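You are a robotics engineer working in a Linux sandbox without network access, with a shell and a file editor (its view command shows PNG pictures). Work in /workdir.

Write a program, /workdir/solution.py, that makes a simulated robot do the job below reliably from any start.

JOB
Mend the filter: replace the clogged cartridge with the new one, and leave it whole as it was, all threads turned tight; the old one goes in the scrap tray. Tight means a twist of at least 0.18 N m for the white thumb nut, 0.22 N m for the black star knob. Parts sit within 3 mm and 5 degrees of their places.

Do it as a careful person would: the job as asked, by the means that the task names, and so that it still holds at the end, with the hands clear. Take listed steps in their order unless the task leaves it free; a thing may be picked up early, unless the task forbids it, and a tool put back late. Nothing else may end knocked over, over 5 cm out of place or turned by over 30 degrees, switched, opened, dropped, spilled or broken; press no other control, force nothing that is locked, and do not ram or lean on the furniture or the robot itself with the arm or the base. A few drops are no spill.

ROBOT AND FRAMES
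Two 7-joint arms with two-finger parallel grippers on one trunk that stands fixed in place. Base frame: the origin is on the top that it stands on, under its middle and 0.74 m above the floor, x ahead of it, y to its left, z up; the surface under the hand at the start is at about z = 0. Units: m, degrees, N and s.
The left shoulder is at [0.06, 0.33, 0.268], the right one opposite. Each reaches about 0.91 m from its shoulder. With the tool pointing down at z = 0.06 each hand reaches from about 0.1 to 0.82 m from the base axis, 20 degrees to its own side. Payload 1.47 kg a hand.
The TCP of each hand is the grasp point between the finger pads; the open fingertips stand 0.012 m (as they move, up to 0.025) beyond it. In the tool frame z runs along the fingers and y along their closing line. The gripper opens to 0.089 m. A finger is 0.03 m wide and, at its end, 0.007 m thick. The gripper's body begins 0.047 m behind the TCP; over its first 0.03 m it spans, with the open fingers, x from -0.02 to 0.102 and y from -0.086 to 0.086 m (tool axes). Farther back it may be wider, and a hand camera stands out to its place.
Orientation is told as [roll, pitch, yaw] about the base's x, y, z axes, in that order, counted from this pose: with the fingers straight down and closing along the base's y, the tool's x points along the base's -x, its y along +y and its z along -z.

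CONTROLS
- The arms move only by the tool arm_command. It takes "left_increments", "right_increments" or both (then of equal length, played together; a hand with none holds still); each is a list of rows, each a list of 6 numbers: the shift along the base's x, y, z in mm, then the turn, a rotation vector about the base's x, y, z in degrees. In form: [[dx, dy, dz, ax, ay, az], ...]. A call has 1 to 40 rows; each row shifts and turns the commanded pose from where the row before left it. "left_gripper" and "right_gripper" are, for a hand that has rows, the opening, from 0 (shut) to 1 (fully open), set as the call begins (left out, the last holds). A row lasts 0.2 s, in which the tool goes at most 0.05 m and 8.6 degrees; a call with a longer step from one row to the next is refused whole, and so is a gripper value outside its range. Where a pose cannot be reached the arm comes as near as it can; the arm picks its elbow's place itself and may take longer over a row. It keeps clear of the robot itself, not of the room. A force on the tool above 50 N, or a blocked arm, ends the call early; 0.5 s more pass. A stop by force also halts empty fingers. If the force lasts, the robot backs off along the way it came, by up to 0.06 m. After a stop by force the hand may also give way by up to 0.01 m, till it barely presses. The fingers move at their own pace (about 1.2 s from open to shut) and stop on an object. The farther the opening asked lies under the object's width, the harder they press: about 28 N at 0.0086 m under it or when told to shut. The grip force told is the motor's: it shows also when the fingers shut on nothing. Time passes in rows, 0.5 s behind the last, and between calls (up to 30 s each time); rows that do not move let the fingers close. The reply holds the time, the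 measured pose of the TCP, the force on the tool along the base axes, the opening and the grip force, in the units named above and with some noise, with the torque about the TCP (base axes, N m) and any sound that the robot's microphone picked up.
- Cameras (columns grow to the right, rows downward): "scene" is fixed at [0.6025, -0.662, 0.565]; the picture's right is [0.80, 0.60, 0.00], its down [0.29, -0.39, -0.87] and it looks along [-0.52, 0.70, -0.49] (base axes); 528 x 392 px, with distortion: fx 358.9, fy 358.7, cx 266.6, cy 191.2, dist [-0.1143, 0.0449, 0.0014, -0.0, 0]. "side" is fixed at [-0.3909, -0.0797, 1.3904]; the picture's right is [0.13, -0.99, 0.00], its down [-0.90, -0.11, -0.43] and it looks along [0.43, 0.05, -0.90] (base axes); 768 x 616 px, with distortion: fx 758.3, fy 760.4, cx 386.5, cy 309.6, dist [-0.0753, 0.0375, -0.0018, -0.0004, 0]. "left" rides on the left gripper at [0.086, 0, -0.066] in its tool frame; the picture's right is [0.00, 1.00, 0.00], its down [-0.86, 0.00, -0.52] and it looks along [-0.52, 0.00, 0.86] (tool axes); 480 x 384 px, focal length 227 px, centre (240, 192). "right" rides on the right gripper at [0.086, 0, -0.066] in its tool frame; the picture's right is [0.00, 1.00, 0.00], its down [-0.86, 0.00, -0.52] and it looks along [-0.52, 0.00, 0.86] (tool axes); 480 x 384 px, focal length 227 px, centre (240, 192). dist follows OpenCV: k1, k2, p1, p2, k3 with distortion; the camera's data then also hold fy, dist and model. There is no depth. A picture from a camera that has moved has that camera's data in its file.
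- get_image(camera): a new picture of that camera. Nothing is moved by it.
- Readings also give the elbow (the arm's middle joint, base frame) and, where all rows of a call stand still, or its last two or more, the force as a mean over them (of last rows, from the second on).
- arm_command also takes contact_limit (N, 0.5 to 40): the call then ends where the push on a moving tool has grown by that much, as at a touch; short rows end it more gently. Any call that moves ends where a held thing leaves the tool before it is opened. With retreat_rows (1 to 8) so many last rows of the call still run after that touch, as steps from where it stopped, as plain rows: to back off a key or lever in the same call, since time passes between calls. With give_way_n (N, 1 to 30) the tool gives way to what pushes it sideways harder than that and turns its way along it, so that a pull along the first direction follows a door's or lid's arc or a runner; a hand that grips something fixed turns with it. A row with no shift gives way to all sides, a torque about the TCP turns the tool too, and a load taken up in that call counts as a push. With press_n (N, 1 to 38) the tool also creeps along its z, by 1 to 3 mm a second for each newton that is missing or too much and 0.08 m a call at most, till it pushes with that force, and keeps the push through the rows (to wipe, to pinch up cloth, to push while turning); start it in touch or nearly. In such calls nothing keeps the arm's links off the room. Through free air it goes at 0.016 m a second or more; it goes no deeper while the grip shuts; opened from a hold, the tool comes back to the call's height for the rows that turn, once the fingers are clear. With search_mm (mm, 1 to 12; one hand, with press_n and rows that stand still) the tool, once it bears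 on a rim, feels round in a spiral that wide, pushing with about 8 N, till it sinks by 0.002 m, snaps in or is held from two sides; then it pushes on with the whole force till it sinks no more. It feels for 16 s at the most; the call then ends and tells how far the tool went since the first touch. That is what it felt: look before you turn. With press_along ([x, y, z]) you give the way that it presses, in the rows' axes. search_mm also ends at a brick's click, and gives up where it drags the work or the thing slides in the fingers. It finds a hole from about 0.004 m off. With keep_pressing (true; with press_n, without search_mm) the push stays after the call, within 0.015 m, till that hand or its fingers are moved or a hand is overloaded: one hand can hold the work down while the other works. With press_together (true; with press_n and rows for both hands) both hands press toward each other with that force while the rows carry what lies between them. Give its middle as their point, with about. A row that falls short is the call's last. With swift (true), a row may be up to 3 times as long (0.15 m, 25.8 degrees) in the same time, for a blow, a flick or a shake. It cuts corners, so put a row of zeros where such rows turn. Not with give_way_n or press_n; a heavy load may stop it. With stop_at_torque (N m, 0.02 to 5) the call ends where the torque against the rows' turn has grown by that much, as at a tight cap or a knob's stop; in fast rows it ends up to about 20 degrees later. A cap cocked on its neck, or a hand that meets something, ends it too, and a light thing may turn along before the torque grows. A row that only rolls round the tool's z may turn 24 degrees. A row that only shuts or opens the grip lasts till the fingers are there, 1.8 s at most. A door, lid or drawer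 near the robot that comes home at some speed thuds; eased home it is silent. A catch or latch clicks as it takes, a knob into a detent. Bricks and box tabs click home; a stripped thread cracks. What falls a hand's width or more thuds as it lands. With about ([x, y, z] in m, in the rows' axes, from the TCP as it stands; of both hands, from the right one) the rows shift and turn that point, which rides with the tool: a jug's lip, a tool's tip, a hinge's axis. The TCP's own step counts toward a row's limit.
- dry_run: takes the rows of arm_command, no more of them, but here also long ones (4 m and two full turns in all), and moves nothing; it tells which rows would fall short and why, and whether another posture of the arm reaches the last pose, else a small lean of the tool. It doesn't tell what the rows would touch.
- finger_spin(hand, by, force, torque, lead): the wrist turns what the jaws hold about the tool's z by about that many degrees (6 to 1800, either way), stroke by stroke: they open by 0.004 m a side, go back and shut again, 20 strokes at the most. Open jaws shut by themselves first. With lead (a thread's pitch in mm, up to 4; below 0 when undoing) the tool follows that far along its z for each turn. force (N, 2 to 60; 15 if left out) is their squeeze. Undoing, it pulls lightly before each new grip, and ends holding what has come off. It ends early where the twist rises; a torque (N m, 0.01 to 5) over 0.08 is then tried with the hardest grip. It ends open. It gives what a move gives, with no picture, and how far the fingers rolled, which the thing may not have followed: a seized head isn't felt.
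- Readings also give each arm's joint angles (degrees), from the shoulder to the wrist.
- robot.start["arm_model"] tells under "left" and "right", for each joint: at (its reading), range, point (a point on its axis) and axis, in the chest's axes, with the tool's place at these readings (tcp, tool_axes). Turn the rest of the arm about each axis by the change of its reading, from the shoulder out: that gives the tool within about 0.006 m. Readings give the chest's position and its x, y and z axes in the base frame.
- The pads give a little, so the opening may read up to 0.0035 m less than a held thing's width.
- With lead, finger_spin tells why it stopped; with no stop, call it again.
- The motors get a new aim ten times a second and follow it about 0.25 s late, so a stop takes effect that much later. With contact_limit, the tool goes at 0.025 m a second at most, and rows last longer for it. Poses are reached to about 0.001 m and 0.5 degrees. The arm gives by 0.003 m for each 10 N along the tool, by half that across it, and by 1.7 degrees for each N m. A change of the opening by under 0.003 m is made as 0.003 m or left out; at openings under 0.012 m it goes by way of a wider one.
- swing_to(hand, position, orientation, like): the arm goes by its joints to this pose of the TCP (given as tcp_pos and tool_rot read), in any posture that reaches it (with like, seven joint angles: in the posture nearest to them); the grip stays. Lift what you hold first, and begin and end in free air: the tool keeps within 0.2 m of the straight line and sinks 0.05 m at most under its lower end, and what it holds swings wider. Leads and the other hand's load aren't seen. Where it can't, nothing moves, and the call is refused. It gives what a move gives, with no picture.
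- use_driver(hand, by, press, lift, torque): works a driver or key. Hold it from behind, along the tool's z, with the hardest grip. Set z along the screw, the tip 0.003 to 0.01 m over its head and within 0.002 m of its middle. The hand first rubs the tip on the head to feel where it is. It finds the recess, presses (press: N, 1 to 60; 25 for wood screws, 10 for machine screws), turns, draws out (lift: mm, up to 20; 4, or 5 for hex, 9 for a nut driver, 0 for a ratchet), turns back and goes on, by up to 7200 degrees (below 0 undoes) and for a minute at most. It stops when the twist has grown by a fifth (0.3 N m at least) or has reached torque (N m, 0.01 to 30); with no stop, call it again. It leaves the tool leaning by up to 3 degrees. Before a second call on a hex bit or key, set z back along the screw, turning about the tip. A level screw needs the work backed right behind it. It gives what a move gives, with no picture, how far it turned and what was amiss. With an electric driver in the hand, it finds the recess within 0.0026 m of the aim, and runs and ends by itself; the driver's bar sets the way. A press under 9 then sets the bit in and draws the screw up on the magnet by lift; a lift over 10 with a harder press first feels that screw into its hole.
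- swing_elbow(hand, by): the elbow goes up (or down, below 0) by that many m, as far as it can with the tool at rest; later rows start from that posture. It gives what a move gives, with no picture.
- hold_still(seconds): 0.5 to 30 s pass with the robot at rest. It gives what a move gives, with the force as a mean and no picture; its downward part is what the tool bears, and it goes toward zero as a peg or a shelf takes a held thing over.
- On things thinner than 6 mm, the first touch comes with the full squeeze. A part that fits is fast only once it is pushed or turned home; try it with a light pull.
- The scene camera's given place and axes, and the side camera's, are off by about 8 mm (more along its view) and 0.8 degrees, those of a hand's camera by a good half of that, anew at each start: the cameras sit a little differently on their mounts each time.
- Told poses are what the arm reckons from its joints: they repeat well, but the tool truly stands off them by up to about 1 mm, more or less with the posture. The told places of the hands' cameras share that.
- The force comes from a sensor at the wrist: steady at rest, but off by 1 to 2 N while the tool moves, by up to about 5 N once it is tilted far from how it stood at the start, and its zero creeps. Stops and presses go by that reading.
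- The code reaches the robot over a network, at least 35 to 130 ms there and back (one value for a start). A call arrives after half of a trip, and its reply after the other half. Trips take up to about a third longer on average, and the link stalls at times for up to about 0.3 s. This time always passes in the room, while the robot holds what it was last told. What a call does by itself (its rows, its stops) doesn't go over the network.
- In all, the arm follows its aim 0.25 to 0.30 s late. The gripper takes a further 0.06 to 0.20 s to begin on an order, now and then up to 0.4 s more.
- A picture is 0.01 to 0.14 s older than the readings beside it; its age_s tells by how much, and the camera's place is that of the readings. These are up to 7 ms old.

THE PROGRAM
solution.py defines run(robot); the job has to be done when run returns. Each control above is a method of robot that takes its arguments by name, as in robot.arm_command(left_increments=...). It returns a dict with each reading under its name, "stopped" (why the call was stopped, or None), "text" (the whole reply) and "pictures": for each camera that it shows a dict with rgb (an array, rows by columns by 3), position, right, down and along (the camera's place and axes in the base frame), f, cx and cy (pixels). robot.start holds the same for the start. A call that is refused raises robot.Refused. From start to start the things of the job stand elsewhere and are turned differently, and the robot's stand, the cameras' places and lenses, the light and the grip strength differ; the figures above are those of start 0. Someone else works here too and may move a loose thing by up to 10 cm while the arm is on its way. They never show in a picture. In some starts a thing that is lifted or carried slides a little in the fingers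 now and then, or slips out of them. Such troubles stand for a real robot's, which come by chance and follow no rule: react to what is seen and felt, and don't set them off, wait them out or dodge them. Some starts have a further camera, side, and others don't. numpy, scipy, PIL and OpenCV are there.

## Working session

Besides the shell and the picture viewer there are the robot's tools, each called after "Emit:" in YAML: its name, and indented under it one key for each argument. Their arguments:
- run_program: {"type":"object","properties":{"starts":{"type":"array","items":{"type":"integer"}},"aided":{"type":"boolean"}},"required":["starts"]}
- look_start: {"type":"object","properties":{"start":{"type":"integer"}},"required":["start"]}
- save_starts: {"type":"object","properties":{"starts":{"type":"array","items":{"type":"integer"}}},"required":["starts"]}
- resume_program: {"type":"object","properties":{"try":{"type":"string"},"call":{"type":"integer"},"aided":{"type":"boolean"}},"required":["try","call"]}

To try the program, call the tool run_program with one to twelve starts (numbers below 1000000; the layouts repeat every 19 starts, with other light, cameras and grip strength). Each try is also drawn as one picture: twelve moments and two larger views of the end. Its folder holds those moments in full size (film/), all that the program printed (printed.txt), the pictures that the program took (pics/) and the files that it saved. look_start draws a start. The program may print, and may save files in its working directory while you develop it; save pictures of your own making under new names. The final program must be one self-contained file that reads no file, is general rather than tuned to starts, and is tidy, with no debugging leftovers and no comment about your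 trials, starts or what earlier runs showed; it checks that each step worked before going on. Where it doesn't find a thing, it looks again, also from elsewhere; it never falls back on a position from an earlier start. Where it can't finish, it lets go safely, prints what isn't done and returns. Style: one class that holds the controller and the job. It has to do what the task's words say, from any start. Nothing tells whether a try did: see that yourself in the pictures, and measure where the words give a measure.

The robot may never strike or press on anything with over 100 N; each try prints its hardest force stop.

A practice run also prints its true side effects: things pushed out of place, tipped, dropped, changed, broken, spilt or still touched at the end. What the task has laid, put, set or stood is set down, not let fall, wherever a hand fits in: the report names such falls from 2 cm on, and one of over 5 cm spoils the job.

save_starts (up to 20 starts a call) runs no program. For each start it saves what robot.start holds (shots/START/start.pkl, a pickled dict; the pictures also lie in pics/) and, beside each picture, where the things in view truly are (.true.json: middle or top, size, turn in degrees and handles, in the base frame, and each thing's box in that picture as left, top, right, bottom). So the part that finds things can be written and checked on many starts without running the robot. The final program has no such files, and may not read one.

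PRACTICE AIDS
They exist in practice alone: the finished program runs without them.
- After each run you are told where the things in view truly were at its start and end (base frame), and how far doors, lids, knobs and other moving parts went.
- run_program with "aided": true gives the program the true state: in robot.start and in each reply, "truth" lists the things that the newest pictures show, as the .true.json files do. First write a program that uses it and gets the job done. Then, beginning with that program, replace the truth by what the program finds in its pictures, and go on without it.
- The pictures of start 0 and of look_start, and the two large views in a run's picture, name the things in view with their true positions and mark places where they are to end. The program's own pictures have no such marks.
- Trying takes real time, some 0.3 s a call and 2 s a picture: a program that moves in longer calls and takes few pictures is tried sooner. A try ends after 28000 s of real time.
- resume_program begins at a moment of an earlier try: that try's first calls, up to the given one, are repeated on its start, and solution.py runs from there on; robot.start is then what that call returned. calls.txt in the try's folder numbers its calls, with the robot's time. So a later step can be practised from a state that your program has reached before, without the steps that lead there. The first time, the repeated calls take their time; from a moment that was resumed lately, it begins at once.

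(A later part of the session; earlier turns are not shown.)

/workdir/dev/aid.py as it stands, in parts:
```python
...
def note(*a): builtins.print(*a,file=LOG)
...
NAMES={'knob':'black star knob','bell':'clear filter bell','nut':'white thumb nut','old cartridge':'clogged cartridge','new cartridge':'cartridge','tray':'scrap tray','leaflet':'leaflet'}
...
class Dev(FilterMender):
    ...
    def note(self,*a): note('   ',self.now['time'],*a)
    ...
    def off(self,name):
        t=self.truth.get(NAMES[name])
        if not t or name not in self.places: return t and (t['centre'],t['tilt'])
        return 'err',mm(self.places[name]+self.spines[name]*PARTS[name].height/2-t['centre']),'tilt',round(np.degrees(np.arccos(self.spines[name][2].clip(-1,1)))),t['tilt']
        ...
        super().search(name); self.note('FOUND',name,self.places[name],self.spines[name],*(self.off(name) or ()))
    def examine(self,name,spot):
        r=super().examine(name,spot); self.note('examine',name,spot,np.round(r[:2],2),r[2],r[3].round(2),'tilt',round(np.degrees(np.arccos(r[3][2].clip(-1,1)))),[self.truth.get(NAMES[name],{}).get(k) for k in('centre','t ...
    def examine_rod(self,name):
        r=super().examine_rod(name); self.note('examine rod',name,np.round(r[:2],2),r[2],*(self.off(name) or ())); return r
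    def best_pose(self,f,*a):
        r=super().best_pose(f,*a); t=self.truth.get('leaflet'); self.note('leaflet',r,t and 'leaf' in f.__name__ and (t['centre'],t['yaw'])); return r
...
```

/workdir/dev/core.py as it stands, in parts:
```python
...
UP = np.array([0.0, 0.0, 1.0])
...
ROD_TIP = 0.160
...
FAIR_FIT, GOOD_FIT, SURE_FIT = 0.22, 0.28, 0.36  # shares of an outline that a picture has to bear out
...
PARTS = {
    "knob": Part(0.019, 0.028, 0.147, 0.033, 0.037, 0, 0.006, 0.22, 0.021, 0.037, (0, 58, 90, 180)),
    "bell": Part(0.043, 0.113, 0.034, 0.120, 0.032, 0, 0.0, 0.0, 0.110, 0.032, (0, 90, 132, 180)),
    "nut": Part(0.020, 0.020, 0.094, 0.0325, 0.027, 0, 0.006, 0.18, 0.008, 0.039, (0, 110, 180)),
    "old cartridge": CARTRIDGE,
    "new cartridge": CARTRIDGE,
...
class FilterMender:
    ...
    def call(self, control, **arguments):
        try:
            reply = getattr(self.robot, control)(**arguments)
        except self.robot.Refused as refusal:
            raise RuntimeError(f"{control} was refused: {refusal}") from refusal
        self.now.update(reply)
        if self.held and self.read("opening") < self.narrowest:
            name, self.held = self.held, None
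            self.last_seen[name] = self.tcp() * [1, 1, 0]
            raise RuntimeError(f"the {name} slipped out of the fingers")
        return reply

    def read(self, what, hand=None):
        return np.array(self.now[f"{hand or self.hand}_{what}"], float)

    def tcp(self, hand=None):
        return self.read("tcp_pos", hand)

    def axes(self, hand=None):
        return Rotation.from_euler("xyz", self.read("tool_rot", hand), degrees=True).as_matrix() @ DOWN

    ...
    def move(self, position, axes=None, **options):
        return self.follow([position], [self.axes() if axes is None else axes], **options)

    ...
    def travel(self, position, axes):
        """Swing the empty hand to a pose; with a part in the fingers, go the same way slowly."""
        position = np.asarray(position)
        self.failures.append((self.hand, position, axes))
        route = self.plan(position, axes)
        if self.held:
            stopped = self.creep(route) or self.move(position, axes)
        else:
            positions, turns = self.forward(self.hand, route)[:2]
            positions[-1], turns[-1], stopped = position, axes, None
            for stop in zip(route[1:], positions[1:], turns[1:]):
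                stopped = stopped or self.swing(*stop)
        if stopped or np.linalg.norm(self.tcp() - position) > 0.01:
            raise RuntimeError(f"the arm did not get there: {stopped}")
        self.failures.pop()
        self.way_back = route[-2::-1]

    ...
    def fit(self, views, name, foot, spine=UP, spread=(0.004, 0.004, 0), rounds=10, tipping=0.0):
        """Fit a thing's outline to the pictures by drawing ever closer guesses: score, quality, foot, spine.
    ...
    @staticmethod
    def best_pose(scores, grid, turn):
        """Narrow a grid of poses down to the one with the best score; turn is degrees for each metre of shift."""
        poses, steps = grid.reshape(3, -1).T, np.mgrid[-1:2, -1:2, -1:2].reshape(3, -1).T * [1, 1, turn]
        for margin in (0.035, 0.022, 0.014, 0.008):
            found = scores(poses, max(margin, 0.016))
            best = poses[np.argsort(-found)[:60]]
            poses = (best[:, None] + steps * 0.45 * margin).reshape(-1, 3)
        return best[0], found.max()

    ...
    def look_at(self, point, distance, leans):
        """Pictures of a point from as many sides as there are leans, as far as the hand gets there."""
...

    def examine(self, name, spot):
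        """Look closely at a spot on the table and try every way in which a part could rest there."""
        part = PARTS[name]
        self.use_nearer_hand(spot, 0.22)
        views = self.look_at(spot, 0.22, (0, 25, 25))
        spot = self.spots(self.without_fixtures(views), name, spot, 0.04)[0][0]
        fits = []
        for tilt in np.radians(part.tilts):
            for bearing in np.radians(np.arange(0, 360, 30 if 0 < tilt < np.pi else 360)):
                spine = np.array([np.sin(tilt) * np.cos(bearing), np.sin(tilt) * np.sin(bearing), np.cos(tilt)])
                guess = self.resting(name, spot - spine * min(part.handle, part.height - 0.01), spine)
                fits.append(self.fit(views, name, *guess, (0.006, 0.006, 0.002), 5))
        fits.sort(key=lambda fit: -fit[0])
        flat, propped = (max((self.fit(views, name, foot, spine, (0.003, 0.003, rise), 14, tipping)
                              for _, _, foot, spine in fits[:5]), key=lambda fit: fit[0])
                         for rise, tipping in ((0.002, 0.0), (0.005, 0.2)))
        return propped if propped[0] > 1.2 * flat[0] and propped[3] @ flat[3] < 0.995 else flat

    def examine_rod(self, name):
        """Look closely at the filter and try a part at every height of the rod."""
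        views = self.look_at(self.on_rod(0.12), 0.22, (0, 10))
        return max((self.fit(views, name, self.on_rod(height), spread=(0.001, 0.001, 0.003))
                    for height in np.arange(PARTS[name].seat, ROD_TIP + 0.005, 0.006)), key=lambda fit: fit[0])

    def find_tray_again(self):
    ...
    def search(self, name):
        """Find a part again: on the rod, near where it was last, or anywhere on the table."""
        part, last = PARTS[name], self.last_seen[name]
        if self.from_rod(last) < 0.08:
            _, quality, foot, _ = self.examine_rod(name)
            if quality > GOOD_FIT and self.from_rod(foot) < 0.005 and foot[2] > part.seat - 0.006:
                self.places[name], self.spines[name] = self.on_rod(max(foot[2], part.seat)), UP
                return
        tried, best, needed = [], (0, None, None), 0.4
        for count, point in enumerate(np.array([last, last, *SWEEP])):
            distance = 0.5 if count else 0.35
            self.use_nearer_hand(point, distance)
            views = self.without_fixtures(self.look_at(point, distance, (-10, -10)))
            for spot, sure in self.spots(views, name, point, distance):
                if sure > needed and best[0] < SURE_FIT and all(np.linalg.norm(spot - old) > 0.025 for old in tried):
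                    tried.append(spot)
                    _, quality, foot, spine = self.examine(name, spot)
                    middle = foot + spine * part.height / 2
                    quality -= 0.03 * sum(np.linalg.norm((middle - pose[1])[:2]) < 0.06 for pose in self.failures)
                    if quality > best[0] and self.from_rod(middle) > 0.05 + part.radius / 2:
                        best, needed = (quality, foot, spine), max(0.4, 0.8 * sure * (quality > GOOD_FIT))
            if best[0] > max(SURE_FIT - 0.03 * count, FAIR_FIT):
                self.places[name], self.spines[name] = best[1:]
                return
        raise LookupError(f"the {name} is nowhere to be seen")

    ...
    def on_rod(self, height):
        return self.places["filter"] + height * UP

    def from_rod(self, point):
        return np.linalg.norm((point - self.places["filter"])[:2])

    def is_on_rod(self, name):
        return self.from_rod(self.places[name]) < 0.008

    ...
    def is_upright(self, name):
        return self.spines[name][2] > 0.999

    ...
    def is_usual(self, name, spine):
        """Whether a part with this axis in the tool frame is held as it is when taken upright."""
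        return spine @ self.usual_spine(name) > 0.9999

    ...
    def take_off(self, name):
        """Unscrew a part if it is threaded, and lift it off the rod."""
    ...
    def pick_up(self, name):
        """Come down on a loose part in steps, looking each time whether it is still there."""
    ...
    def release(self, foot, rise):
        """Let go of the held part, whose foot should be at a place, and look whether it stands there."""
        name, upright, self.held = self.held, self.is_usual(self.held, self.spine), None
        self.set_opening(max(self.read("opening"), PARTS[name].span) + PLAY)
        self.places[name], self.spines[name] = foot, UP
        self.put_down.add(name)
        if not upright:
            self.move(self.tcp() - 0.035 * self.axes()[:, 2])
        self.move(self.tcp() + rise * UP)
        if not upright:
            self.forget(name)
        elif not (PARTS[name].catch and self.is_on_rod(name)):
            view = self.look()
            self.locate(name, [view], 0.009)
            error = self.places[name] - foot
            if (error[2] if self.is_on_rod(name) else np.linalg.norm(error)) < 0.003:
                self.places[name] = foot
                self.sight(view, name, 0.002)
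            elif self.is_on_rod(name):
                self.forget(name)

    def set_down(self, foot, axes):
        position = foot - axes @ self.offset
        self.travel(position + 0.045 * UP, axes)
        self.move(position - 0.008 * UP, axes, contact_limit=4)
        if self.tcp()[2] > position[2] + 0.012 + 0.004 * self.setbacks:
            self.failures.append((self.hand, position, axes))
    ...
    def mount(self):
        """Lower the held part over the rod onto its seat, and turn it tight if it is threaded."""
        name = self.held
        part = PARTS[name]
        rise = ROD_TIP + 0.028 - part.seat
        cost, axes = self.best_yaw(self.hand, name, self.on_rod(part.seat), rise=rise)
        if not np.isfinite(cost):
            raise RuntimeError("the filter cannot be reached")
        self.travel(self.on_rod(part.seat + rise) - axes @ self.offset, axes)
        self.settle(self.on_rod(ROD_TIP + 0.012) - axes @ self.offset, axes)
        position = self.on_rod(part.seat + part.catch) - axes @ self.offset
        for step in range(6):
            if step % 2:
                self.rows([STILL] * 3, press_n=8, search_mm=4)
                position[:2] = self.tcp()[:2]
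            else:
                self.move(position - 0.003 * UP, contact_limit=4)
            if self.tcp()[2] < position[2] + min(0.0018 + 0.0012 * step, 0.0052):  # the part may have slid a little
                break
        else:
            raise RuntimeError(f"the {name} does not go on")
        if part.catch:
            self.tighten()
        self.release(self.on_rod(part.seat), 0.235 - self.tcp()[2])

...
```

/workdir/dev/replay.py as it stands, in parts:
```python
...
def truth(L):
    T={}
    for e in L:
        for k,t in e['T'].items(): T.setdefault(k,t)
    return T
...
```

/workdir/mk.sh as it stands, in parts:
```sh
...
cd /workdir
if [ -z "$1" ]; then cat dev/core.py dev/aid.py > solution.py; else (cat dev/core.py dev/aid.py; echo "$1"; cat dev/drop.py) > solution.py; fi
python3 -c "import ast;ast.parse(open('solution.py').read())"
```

Emit:
run_program:
  starts: [93,41,76,98,100,101,102,103,105,108,111,112]
  aided: true

```text
start 93: the program ran to its end; ended at 1103 s after 281 calls; force stops 0; side effects: none; picture: runs/051_start93/film.png
truly, at the start (base frame, m): cartridge middle [0.138, -0.198, 0.03], turned -174.0 degrees; clear filter bell middle [0.22, 0.02, 0.091], turned -90.0 degrees; white thumb nut middle [0.22, 0.02, 0.104], turned -90.0 degrees; black star knob middle [0.22, 0.02, 0.161], turned -90.0 degrees; clogged cartridge middle [0.22, 0.02, 0.064], turned -90.0 degrees; filter scrap top [0.24, 0.355, 0.004], turned -90.0 degrees; leaflet middle [0.436, -0.232, 0.133], turned -103.0 degrees
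truly, at the end (base frame, m): cartridge middle [0.22, 0.02, 0.064], turned -164.0 degrees; clear filter bell middle [0.221, 0.02, 0.091], turned -36.0 degrees; white thumb nut middle [0.22, 0.02, 0.104], turned -155.0 degrees; black star knob middle [0.22, 0.02, 0.161], turned 94.0 degrees; clogged cartridge middle [0.244, 0.353, 0.034], turned -8.0 degrees; filter scrap top [0.24, 0.355, 0.004], turned -90.0 degrees

start 41: the program ran to its end; ended at 1088 s after 277 calls; force stops 0; side effects: none; picture: runs/051_start41/film.png
truly, at the start (base frame, m): cartridge middle [0.182, -0.316, 0.03], turned 140.0 degrees; clear filter bell middle [0.22, -0.03, 0.091], turned -90.0 degrees; white thumb nut middle [0.22, -0.03, 0.104], turned -90.0 degrees; black star knob middle [0.22, -0.03, 0.161], turned -90.0 degrees; clogged cartridge middle [0.22, -0.03, 0.064], turned -90.0 degrees; filter scrap top [0.24, 0.305, 0.004], turned -90.0 degrees; leaflet middle [0.462, -0.34, 0.133], turned -108.0 degrees; scrap tray middle [0.24, 0.305, 0.015], turned -90.0 degrees
truly, at the end (base frame, m): cartridge middle [0.22, -0.03, 0.064], turned -170.0 degrees; clear filter bell middle [0.221, -0.031, 0.091], turned -40.0 degrees; white thumb nut middle [0.22, -0.03, 0.104], turned 112.0 degrees; black star knob middle [0.22, -0.03, 0.161], turned 86.0 degrees; clogged cartridge middle [0.247, 0.304, 0.034], turned -30.0 degrees; filter scrap top [0.24, 0.305, 0.004], turned -90.0 degrees

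start 76: the program ran to its end; ended at 1122 s after 295 calls; force stops 0; side effects: none; picture: runs/051_start76/film.png
truly, at the start (base frame, m): cartridge middle [0.094, -0.097, 0.03], turned -177.0 degrees; clear filter bell middle [0.22, -0.03, 0.091], turned -90.0 degrees; white thumb nut middle [0.22, -0.03, 0.104], turned -90.0 degrees; black star knob middle [0.22, -0.03, 0.161], turned -90.0 degrees; clogged cartridge middle [0.22, -0.03, 0.064], turned -90.0 degrees; filter scrap top [0.24, 0.305, 0.004], turned -90.0 degrees; leaflet middle [0.468, -0.165, 0.133], turned -90.0 degrees; scrap tray middle [0.24, 0.305, 0.015], turned -90.0 degrees
truly, at the end (base frame, m): cartridge middle [0.22, -0.03, 0.064], turned 123.0 degrees; clear filter bell middle [0.22, -0.031, 0.091], turned -89.0 degrees; white thumb nut middle [0.22, -0.03, 0.104], turned -105.0 degrees; black star knob middle [0.22, -0.03, 0.161], turned 38.0 degrees; clogged cartridge middle [0.247, 0.308, 0.034], turned -29.0 degrees; filter scrap top [0.24, 0.305, 0.004], turned -90.0 degrees

start 98: the program ran to its end; ended at 1168 s after 293 calls; force stops 0; side effects: none; picture: runs/051_start98/film.png
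truly, at the start (base frame, m): cartridge middle [0.182, -0.316, 0.03], turned 140.0 degrees; clear filter bell middle [0.22, -0.03, 0.091], turned -90.0 degrees; white thumb nut middle [0.22, -0.03, 0.104], turned -90.0 degrees; black star knob middle [0.22, -0.03, 0.161], turned -90.0 degrees; clogged cartridge middle [0.22, -0.03, 0.064], turned -90.0 degrees; filter scrap top [0.24, 0.305, 0.004], turned -90.0 degrees; leaflet middle [0.462, -0.34, 0.133], turned -108.0 degrees
truly, at the end (base frame, m): cartridge middle [0.22, -0.03, 0.064], turned -170.0 degrees; clear filter bell middle [0.22, -0.031, 0.091], turned -41.0 degrees; white thumb nut middle [0.22, -0.03, 0.104], turned 103.0 degrees; black star knob middle [0.22, -0.03, 0.161], turned 70.0 degrees; clogged cartridge middle [0.248, 0.302, 0.034], turned -30.0 degrees; filter scrap top [0.24, 0.305, 0.004], turned -90.0 degrees

start 100: the program ran to its end; ended at 1100 s after 274 calls; force stops 0; side effects: none; picture: runs/051_start100/film.png
truly, at the start (base frame, m): cartridge middle [0.215, -0.269, 0.03], turned -119.0 degrees; clear filter bell middle [0.22, -0.03, 0.091], turned -90.0 degrees; white thumb nut middle [0.22, -0.03, 0.104], turned -90.0 degrees; black star knob middle [0.22, -0.03, 0.161], turned -90.0 degrees; clogged cartridge middle [0.22, -0.03, 0.064], turned -90.0 degrees; filter scrap top [0.24, 0.305, 0.004], turned -90.0 degrees; leaflet middle [0.479, -0.108, 0.133], turned -94.0 degrees; scrap tray middle [0.24, 0.305, 0.015], turned -90.0 degrees
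truly, at the end (base frame, m): cartridge middle [0.22, -0.03, 0.064], turned 152.0 degrees; clear filter bell middle [0.22, -0.03, 0.091], turned -89.0 degrees; white thumb nut middle [0.22, -0.03, 0.104], turned 61.0 degrees; black star knob middle [0.22, -0.03, 0.161], turned 59.0 degrees; clogged cartridge middle [0.243, 0.305, 0.034], turned -19.0 degrees; filter scrap top [0.24, 0.305, 0.004], turned -90.0 degrees

start 101: the program ran to its end; ended at 1936 s after 868 calls; force stops 0; side effects: none; picture: runs/051_start101/film.png
truly, at the start (base frame, m): cartridge middle [0.255, -0.208, 0.03], turned -50.0 degrees; clear filter bell middle [0.22, -0.03, 0.091], turned -90.0 degrees; white thumb nut middle [0.22, -0.03, 0.104], turned -90.0 degrees; black star knob middle [0.22, -0.03, 0.161], turned -90.0 degrees; clogged cartridge middle [0.22, -0.03, 0.064], turned -90.0 degrees; filter scrap top [0.24, 0.305, 0.004], turned -90.0 degrees; leaflet middle [0.464, -0.34, 0.133], turned -82.0 degrees; scrap tray middle [0.24, 0.305, 0.015], turned -90.0 degrees
truly, at the end (base frame, m): cartridge middle [0.22, -0.03, 0.064], turned -177.0 degrees; clear filter bell middle [0.47, -0.007, 0.057], turned -35.0 degrees; white thumb nut middle [0.27, 0.12, 0.01], turned 94.0 degrees; black star knob middle [0.37, 0.094, 0.014], turned 123.0 degrees; clogged cartridge middle [0.247, 0.305, 0.034], turned -50.0 degrees; filter scrap top [0.24, 0.305, 0.004], turned -90.0 degrees
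Stopped: the new cartridge could not be brought to the filter: the new cartridge cannot be reached. Not done: new cartridge to the filter, nut to the filter, bell to the filter, knob to the filter

start 102: the program ran to its end; ended at 1079 s after 269 calls; force stops 0; side effects: none; picture: runs/051_start102/film.png
truly, at the start (base frame, m): cartridge middle [0.193, -0.249, 0.03], turned -59.0 degrees; clear filter bell middle [0.22, -0.03, 0.091], turned -90.0 degrees; white thumb nut middle [0.22, -0.03, 0.104], turned -90.0 degrees; black star knob middle [0.22, -0.03, 0.161], turned -90.0 degrees; clogged cartridge middle [0.22, -0.03, 0.064], turned -90.0 degrees; filter scrap top [0.24, 0.305, 0.004], turned -90.0 degrees; leaflet middle [0.481, -0.198, 0.133], turned -96.0 degrees; scrap tray middle [0.24, 0.305, 0.015], turned -90.0 degrees
truly, at the end (base frame, m): cartridge middle [0.22, -0.031, 0.064], turned -159.0 degrees; clear filter bell middle [0.219, -0.03, 0.091], turned -89.0 degrees; white thumb nut middle [0.22, -0.03, 0.104], turned 75.0 degrees; black star knob middle [0.22, -0.03, 0.161], turned 55.0 degrees; clogged cartridge middle [0.246, 0.301, 0.034], turned -30.0 degrees; filter scrap top [0.24, 0.305, 0.004], turned -90.0 degrees

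start 103: the program ran to its end; ended at 1112 s after 275 calls; force stops 0; side effects: none; picture: runs/051_start103/film.png
truly, at the start (base frame, m): cartridge middle [0.265, -0.12, 0.03], turned -121.0 degrees; clear filter bell middle [0.22, 0.02, 0.091], turned -90.0 degrees; white thumb nut middle [0.22, 0.02, 0.104], turned -90.0 degrees; black star knob middle [0.22, 0.02, 0.161], turned -90.0 degrees; clogged cartridge middle [0.22, 0.02, 0.064], turned -90.0 degrees; filter scrap top [0.24, 0.355, 0.004], turned -90.0 degrees; scrap tray middle [0.24, 0.355, 0.015], turned -90.0 degrees; leaflet middle [0.493, -0.199, 0.133], turned -104.0 degrees
truly, at the end (base frame, m): cartridge middle [0.221, 0.02, 0.064], turned -121.0 degrees; clear filter bell middle [0.22, 0.019, 0.091], turned -90.0 degrees; white thumb nut middle [0.22, 0.02, 0.104], turned 73.0 degrees; black star knob middle [0.22, 0.02, 0.161], turned 52.0 degrees; clogged cartridge middle [0.243, 0.352, 0.034], turned -50.0 degrees; filter scrap top [0.24, 0.355, 0.004], turned -90.0 degrees

start 105: the program ran to its end; ended at 1150 s after 319 calls; force stops 0; side effects: none; picture: runs/051_start105/film.png
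truly, at the start (base frame, m): cartridge middle [0.328, -0.203, 0.03], turned 8.0 degrees; clear filter bell middle [0.247, -0.078, 0.091], turned -45.0 degrees; white thumb nut middle [0.247, -0.078, 0.104], turned -45.0 degrees; black star knob middle [0.247, -0.078, 0.161], turned -45.0 degrees; clogged cartridge middle [0.247, -0.078, 0.064], turned -45.0 degrees; filter scrap top [0.025, 0.173, 0.004], turned -45.0 degrees; leaflet middle [0.481, -0.04, 0.133], turned -54.0 degrees
truly, at the end (base frame, m): cartridge middle [0.248, -0.078, 0.064], turned -52.0 degrees; clear filter bell middle [0.247, -0.078, 0.091], turned -56.0 degrees; white thumb nut middle [0.247, -0.078, 0.104], turned 103.0 degrees; black star knob middle [0.247, -0.078, 0.161], turned 83.0 degrees; clogged cartridge middle [0.038, 0.174, 0.034], turned -111.0 degrees; filter scrap top [0.025, 0.173, 0.004], turned -45.0 degrees

start 108: the program ran to its end; ended at 1151 s after 294 calls; force stops 0; side effects: none; picture: runs/051_start108/film.png
truly, at the start (base frame, m): cartridge middle [0.358, -0.32, 0.03], turned -16.0 degrees; clear filter bell middle [0.247, -0.078, 0.091], turned -45.0 degrees; white thumb nut middle [0.247, -0.078, 0.104], turned -45.0 degrees; black star knob middle [0.247, -0.078, 0.161], turned -45.0 degrees; clogged cartridge middle [0.247, -0.078, 0.064], turned -45.0 degrees; filter scrap top [0.025, 0.173, 0.004], turned -45.0 degrees; leaflet middle [0.565, -0.059, 0.133], turned -61.0 degrees
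truly, at the end (base frame, m): cartridge middle [0.248, -0.078, 0.064], turned -126.0 degrees; clear filter bell middle [0.248, -0.078, 0.091], turned -45.0 degrees; white thumb nut middle [0.247, -0.078, 0.104], turned -133.0 degrees; black star knob middle [0.247, -0.078, 0.161], turned 95.0 degrees; clogged cartridge middle [0.033, 0.178, 0.034], turned -45.0 degrees; filter scrap top [0.025, 0.173, 0.004], turned -45.0 degrees

start 111: the program ran to its end; ended at 1176 s after 296 calls; force stops 0; side effects: none; picture: runs/051_start111/film.png
truly, at the start (base frame, m): cartridge middle [0.371, -0.173, 0.03], turned 163.0 degrees; clear filter bell middle [0.247, -0.078, 0.091], turned -45.0 degrees; white thumb nut middle [0.247, -0.078, 0.104], turned -45.0 degrees; black star knob middle [0.247, -0.078, 0.161], turned -45.0 degrees; clogged cartridge middle [0.247, -0.078, 0.064], turned -45.0 degrees; filter scrap top [0.025, 0.173, 0.004], turned -45.0 degrees; leaflet middle [0.468, 0.04, 0.133], turned -46.0 degrees
truly, at the end (base frame, m): cartridge middle [0.247, -0.078, 0.064], turned 103.0 degrees; clear filter bell middle [0.247, -0.078, 0.091], turned -46.0 degrees; white thumb nut middle [0.247, -0.078, 0.104], turned 8.0 degrees; black star knob middle [0.247, -0.078, 0.161], turned -44.0 degrees; clogged cartridge middle [0.023, 0.176, 0.034], turned -35.0 degrees; filter scrap top [0.025, 0.173, 0.004], turned -45.0 degrees

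start 112: the program ran to its end; ended at 1078 s after 267 calls; force stops 0; side effects: none; picture: runs/051_start112/film.png
truly, at the start (base frame, m): cartridge middle [0.138, -0.198, 0.03], turned -174.0 degrees; clear filter bell middle [0.22, 0.02, 0.091], turned -90.0 degrees; white thumb nut middle [0.22, 0.02, 0.104], turned -90.0 degrees; black star knob middle [0.22, 0.02, 0.161], turned -90.0 degrees; clogged cartridge middle [0.22, 0.02, 0.064], turned -90.0 degrees; filter scrap top [0.24, 0.355, 0.004], turned -90.0 degrees; leaflet middle [0.436, -0.232, 0.133], turned -103.0 degrees
truly, at the end (base frame, m): cartridge middle [0.22, 0.02, 0.064], turned 75.0 degrees; clear filter bell middle [0.22, 0.021, 0.091], turned -90.0 degrees; white thumb nut middle [0.22, 0.02, 0.104], turned 73.0 degrees; black star knob middle [0.22, 0.02, 0.161], turned 41.0 degrees; clogged cartridge middle [0.246, 0.348, 0.034], turned -20.0 degrees; filter scrap top [0.24, 0.355, 0.004], turned -90.0 degrees
```

```bash
cd /workdir; awk '$1>585 || f{f=($1+0>585)||f} f' runs/051_start101/notes.txt | grep -v "joints\|elbow\|leaflet\|spin" | sed 's/stopped in row 3 (.* hand): it sank.*/sank/; s/ \+/ /g' | cut -c1-175 | head -64
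```

```text
589.9 mount left new cartridge ()
 589.9 in hand before new cartridge [-1.1 0.6 -0.2] 0
 601.2 SLID after new cartridge [0.4 0.4 6.1] 4
 613.2 arm_command STOPPED sank
 613.2 SEARCHED new cartridge sank
 621.1 arm_command STOPPED sank
 621.1 SEARCHED new cartridge sank
 639.3 SEARCHED new cartridge None [ 0.2194 -0.0275 0.0958]
TROUBLE mount the new cartridge does not go on
639.3 back_off left new cartridge ()
643.3 search left None ('new cartridge',)
 651.0 spots new cartridge [([112.0, -298.0, 30.0], 0.75), ([263.0, -101.0, 30.0], 0.72)] [0.22, -0.03, 0.064]
 655.0 examine new cartridge [ 0.112 -0.2979 0.03 ] [15.93 0.16] [ 0.1324 -0.3244 0.0307] [-0.68 0.69 0.26] tilt 75 [[0.22, -0.03, 0.064], 0]
 673.5 examine new cartridge [ 0.2626 -0.1012 0.03 ] [316.69 0.43] [ 0.2191 -0.0297 0.095 ] [-0.05 -0.03 -1. ] tilt 177 [[0.22, -0.03, 0.064], 0]
 693.3 LONG PLAN None 146 1.41 [ 0.0601 -0.0671 0.1521] [-0.0145 -0.1013 0.1287]
 709.0 LONG PLAN None 213 1.47 [-0.0151 -0.1013 0.1286] [ 0.1149 -0.0666 0.1287]
 727.9 examine new cartridge [ 0.0402 -0.0466 0.03 ] [113.64 0.23] [-0.0023 0.0016 0.0854] [ 0.44 -0.24 -0.87] tilt 150 [[0.22, -0.03, 0.064], 0]
 740.1 spots new cartridge [([86.0, -275.0, 30.0], 0.75), ([426.0, -25.0, 30.0], 0.69)] [0.22, -0.03, 0.064]
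 751.6 examine new cartridge [ 0.0858 -0.2753 0.03 ] [92.5 0.22] [ 0.0774 -0.2263 0.071 ] [ 0.76 -0.65 -0.02] tilt 91 [[0.22, -0.03, 0.064], 0]
 777.1 examine new cartridge [ 0.4255 -0.0251 0.03 ] [68.73 0.19] [ 0.4529 -0.0019 0.0039] [0. 0. 1.] tilt 0 [[0.22, -0.03, 0.064], 0]
 777.1 LONG PLAN None 285 1.28 [0.4062 0.0494 0.1284] [-0.2068 0.1616 0.1521]
 810.8 examine new cartridge [-0.1822 0.1758 0.03 ] [-58.3 0.1] [-0.2104 0.1602 0.0196] [-0.94 0.34 -0. ] tilt 90 [[0.22, -0.03, 0.064], 0]
 831.6 spots new cartridge [([78.0, -266.0, 30.0], 0.73), ([186.0, 45.0, 30.0], 0.71)] [0.22, -0.03, 0.064]
 847.6 examine new cartridge [0.1862 0.045 0.03 ] [136.17 0.24] [0.229 0.0299 0.0193] [-0.91 -0.41 0. ] tilt 90 [[0.22, -0.03, 0.064], 0]
 860.7 examine new cartridge [0.0765 0.2753 0.03 ] [109.83 0.3 ] [0.0904 0.2649 0.0495] [-0.66 0.47 -0.58] tilt 126 [[0.22, -0.03, 0.064], 0]
 860.7 FOUND new cartridge [0.0904 0.2649 0.0495] [-0.6625 0.4728 -0.581 ] err [-149.5 309. -32. ] tilt 126 0
860.7 pick_up left None ('new cartridge',)
TROUBLE pick_up the new cartridge cannot be reached
860.7 back_off left None ()
860.7 pick_up left None ('new cartridge',)
TROUBLE pick_up the new cartridge cannot be reached
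860.7 back_off left None ()
860.7 search left None ('new cartridge',)
 872.7 spots new cartridge [([184.0, 44.0, 30.0], 0.8), ([256.0, 43.0, 30.0], 0.8)] [0.22, -0.03, 0.064]
 886.5 examine new cartridge [0.1844 0.0442 0.03 ] [65.78 0.19] [ 0.1858 -0.0185 0.0169] [0.95 0.33 0. ] tilt 90 [[0.22, -0.03, 0.064], 0]
 906.6 examine new cartridge [0.2556 0.0432 0.03 ] [111.26 0.22] [0.221 0.0181 0.0167] [ 1. -0.01 0. ] tilt 90 [[0.22, -0.03, 0.064], 0]
 929.6 examine new cartridge [0.2666 0.1312 0.03 ] [102.71 0.24] [0.2272 0.0188 0.0356] [ 0.82 -0.04 -0.57] tilt 125 [[0.22, -0.03, 0.064], 0]
 940.2 spots new cartridge [([184.0, 44.0, 30.0], 0.83), ([257.0, 40.0, 30.0], 0.78)] [0.22, -0.03, 0.064]
 953.5 examine new cartridge [0.4189 0.5824 0.03 ] [29.64 0.17] [0.4262 0.6424 0.0367] [ 0.01 -0.74 -0.67] tilt 132 [[0.22, -0.03, 0.064], 0]
 973.0 spots new cartridge [([84.0, -268.0, 30.0], 0.73), ([184.0, 44.0, 30.0], 0.72)] [0.22, -0.03, 0.064]
 983.2 examine new cartridge [ 0.0836 -0.2685 0.03 ] [67.51 0.21] [ 0.0988 -0.283 0.0422] [-0.8 0.57 0.19] tilt 79 [[0.22, -0.03, 0.064], 0]
 993.8 examine new cartridge [0.078 0.2761 0.03 ] [73.19 0.22] [0.0626 0.2538 0.0508] [ 0.67 0.71 -0.22] tilt 103 [[0.22, -0.03, 0.064], 0]
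 1013.2 spots new cartridge [([83.0, -275.0, 30.0], 0.76), ([83.0, 270.0, 30.0], 0.73)] [0.22, -0.03, 0.064]
 1013.2 examine new cartridge [-0.0058 -0.3279 0.03 ] [0. 0.] [-0.0214 -0.3521 0.0002] [-0. 0. 1.] tilt 0 [[0.22, -0.03, 0.064], 0]
 1020.9 spots new cartridge [([-30.0, 363.0, 30.0], 0.72), ([103.0, 287.0, 30.0], 0.72)] [0.22, -0.03, 0.064]
 1020.9 LONG PLAN None 128 1.0 [0.45 0.1919 0.386 ] [-0.0788 0.447 0.265 ]
 1037.7 examine new cartridge [-0.0303 0.363 0.03 ] [108.85 0.27] [-0.0033 0.337 0.0236] [ 0.64 -0.64 -0.41] tilt 114 [[0.22, -0.03, 0.064], 0]
 1037.7 LONG PLAN None 127 1.12 [-0.0855 0.4176 0.1286] [0.1578 0.232 0.1287]
 1059.7 examine new cartridge [0.1031 0.2867 0.03 ] [42.31 0.19] [0.1073 0.278 0.0447] [-0.1 0.94 -0.31] tilt 108 [[0.22, -0.03, 0.064], 0]
 1076.0 spots new cartridge [([121.0, -341.0, 30.0], 0.72), ([35.0, -57.0, 30.0], 0.71)] [0.22, -0.03, 0.064]
 1086.2 examine new cartridge [ 0.1207 -0.3413 0.03 ] [118.96 0.33] [ 0.1411 -0.3324 0.0728] [-0.7 -0.31 -0.64] tilt 130 [[0.22, -0.03, 0.064], 0]
 1102.3 LONG PLAN None 139 0.91 [ 0.0625 -0.0637 0.1515] [-0.0198 -0.1112 0.1287]
 1114.1 LONG PLAN None 217 0.23 [-0.0198 -0.1109 0.1281] [ 0.1096 -0.0766 0.1287]
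 1122.1 examine new cartridge [ 0.0349 -0.0566 0.03 ] [120.59 0.24] [-0.0059 -0.0047 0.0861] [ 0.4 -0.3 -0.87] tilt 150 [[0.22, -0.03, 0.064], 0]
 1143.5 examine new cartridge [ 0.1925 -0.1064 0.03 ] [116.75 0.23] [ 0.2624 -0.0358 0.0223] [-0.75 -0.66 0. ] tilt 90 [[0.22, -0.03, 0.064], 0]
 1143.5 FOUND new cartridge [ 0.1411 -0.3324 0.0728] [-0.7032 -0.3124 -0.6387] err [-100. -311.8 -10.3] tilt 130 0
1143.5 get_bearings right None ()
 1163.1 sight filter True 0.4 [213.4 -30.1 0. ] [ 0. 0.4 -4.3 -0.4 0. -0. ]
 1163.1 sight filter True 0.46 [218.7 -30.6 0. ] [ 3.2 -0.9 -6.7 1.4 4.3 0.5]
 1163.1 sight filter True 0.45 [218.8 -30.1 0. ] [ 3.4 -1. -8.3 1.5 4.6 0.5]
1163.1 pick_up right None ('new cartridge',)
TROUBLE pick_up the new cartridge cannot be reached
1163.1 back_off right None ()
1163.1 pick_up right None ('new cartridge',)
```

```bash
cd /workdir && python3 - <<'E'
p='dev/core.py'; s=open(p).read()
def rep(a,b):
    global s
    assert s.count(a)==1,a
    s=s.replace(a,b)
rep('''        if self.held and self.read("opening") < self.narrowest:
            name, self.held = self.held, None
            self.last_seen[name] = self.tcp() * [1, 1, 0]
            raise RuntimeError(f"the {name} slipped out of the fingers")
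        return reply
''','''        if self.held:
            self.last_seen[self.held] = self.tcp() * [1, 1, 0]
            if self.read("opening") < self.narrowest:
                name, self.held = self.held, None
                raise RuntimeError(f"the {name} slipped out of the fingers")
        return reply
''')
rep('''        name, self.held = self.held, None
        self.last_seen[name] = self.places["filter"]
        for count in range(5):''','''        name, self.held = self.held, None
        for count in range(5):''')
rep('''        return propped if propped[0] > 1.2 * flat[0] and propped[3] @ flat[3] < 0.995 else flat

    def examine_rod(self, name):
        """Look closely at the filter and try a part at every height of the rod."""
        views = self.look_at(self.on_rod(0.12), 0.22, (0, 10))
        return max((self.fit(views, name, self.on_rod(height), spread=(0.001, 0.001, 0.003))
                    for height in np.arange(PARTS[name].seat, ROD_TIP + 0.005, 0.006)), key=lambda fit: fit[0])
''','''        if propped[0] > 1.2 * flat[0] and propped[3] @ flat[3] < 0.995:
            return propped[1] - 0.06, *propped[2:]  # a pose that is so free fits clutter more easily
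        return flat[1:]

    def find_on_rod(self, name):
        """Look closely at the filter and try a part at every height of the rod; tells whether it is there."""
        seat, views = PARTS[name].seat, self.look_at(self.on_rod(0.12), 0.22, (0, 10))
        _, quality, foot, _ = max((self.fit(views, name, self.on_rod(height), spread=(0.001, 0.001, 0.003))
                                   for height in np.arange(seat, ROD_TIP + 0.005, 0.006)), key=lambda fit: fit[0])
        if quality > GOOD_FIT and self.from_rod(foot) < 0.007 and foot[2] > seat - 0.006:
            self.places[name], self.spines[name] = self.on_rod(max(foot[2], seat)), UP
        return name in self.places
''')
rep('''        """Look closely at a spot on the table and try every way in which a part could rest there."""''','''        """Look closely at a spot and try every way in which a part could rest there: quality, foot, spine."""''')
a=s.index('        if self.from_rod(last) < 0.08:\n'); b=s.index('        tried, best, needed')
s=s[:a]+s[b:]
rep('''            distance = 0.5 if count else 0.35
''','''            if count == (self.from_rod(last) > 0.08) and self.find_on_rod(name):
                return
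            distance = 0.5 if count else 0.35
''')
rep("_, quality, foot, spine = self.examine(name, spot)","quality, foot, spine = self.examine(name, spot)")
rep('''        else:
            raise RuntimeError(f"the {name} does not go on")
        if part.catch:
''','''        if self.tcp()[2] > position[2] + (0.0052 if part.catch else 0.02):  # a loose part is judged by eye after this
            raise RuntimeError(f"the {name} does not go on")
        if part.catch:
''')
rep('''                if self.is_on_rod(name):
                    self.take_off(name)
                else:
                    self.pick_up(name)
                if goal == "table" or not self.is_usual(name, self.spine):
''','''                if self.is_on_rod(name):
                    redo = goal == "filter"  # it sits badly there, and has to be taken afresh from the table
                    self.take_off(name)
                else:
                    self.pick_up(name)
                    redo = not self.is_usual(name, self.spine)
                if goal == "table" or redo:
''')
open(p,'w').write(s)
p='dev/aid.py'; s=open(p).read()
a=s.index('    def examine(self'); b=s.index('    def best_pose')
s=s[:a]+'''    def examine(self,name,spot):
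        r=super().examine(name,spot); self.note('examine',name,spot,round(r[0],2),r[1],r[2].round(2),'tilt',round(np.degrees(np.arccos(r[2][2].clip(-1,1)))),[self.truth.get(NAMES[name],{}).get(k) for k in('centre','tilt')]); return r
    def find_on_rod(self,name):
        r=super().find_on_rod(name); self.note('examine rod',name,r,self.qs,*(self.off(name) or ())); return r
'''+s[b:]
open(p,'w').write(s)
E
cat > dev/slide.py <<'E'
_grip=Dev.grip; RNG=np.random.default_rng(SEED); DONE={}
def grip(self,name,width):
    if not self.is_on_rod(name) and self.is_upright(name) and DONE.get(name,0)<TIMES:
        DONE[name]=DONE.get(name,0)+1
        if DONE[name]==1 and len(DONE)==1: RNG.random(int(abs(self.tcp()[0])*1e4)%97)
        top={'nut':.006,'knob':.009,'bell':.014,'new cartridge':.012}.get(name,.008)
        dz=RNG.uniform(-.003,top); dx=RNG.uniform(-.003,.003); tilt=RNG.uniform(-7,7)*(RNG.random()<.7)
        A=self.axes(); x=A[:,0]*[1,1,0]; x/=np.linalg.norm(x)
        self.note('INJECT',name,round(dz*1000,1),round(dx*1000,1),round(tilt,1))
        self.move(self.tcp()+dz*UP+dx*x,Rotation.from_rotvec(A[:,1]*tilt,degrees=True).as_matrix()@A)
    _grip(self,name,width)
Dev.grip=grip
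E
cat > mks.sh <<'E'
#!/bin/bash
cd /workdir; (cat dev/core.py dev/aid.py; echo "$1"; cat dev/slide.py) > solution.py; python3 -c "import ast;ast.parse(open('solution.py').read())"
E
chmod +x mks.sh; ./mks.sh "SEED=1;TIMES=1"; awk 'length>120' dev/core.py; sed -n '/    def search/,/nowhere/p' dev/core.py
```

```text
    def search(self, name):
        """Find a part again: on the rod, near where it was last, or anywhere on the table."""
        part, last = PARTS[name], self.last_seen[name]
        tried, best, needed = [], (0, None, None), 0.4
        for count, point in enumerate(np.array([last, last, *SWEEP])):
            if count == (self.from_rod(last) > 0.08) and self.find_on_rod(name):
                return
            distance = 0.5 if count else 0.35
            self.use_nearer_hand(point, distance)
            views = self.without_fixtures(self.look_at(point, distance, (-10, -10)))
            for spot, sure in self.spots(views, name, point, distance):
                if sure > needed and best[0] < SURE_FIT and all(np.linalg.norm(spot - old) > 0.025 for old in tried):
                    tried.append(spot)
                    quality, foot, spine = self.examine(name, spot)
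                    middle = foot + spine * part.height / 2
                    quality -= 0.03 * sum(np.linalg.norm((middle - pose[1])[:2]) < 0.06 for pose in self.failures)
                    if quality > best[0] and self.from_rod(middle) > 0.05 + part.radius / 2:
                        best, needed = (quality, foot, spine), max(0.4, 0.8 * sure * (quality > GOOD_FIT))
            if best[0] > max(SURE_FIT - 0.03 * count, FAIR_FIT):
                self.places[name], self.spines[name] = best[1:]
                return
        raise LookupError(f"the {name} is nowhere to be seen")
```

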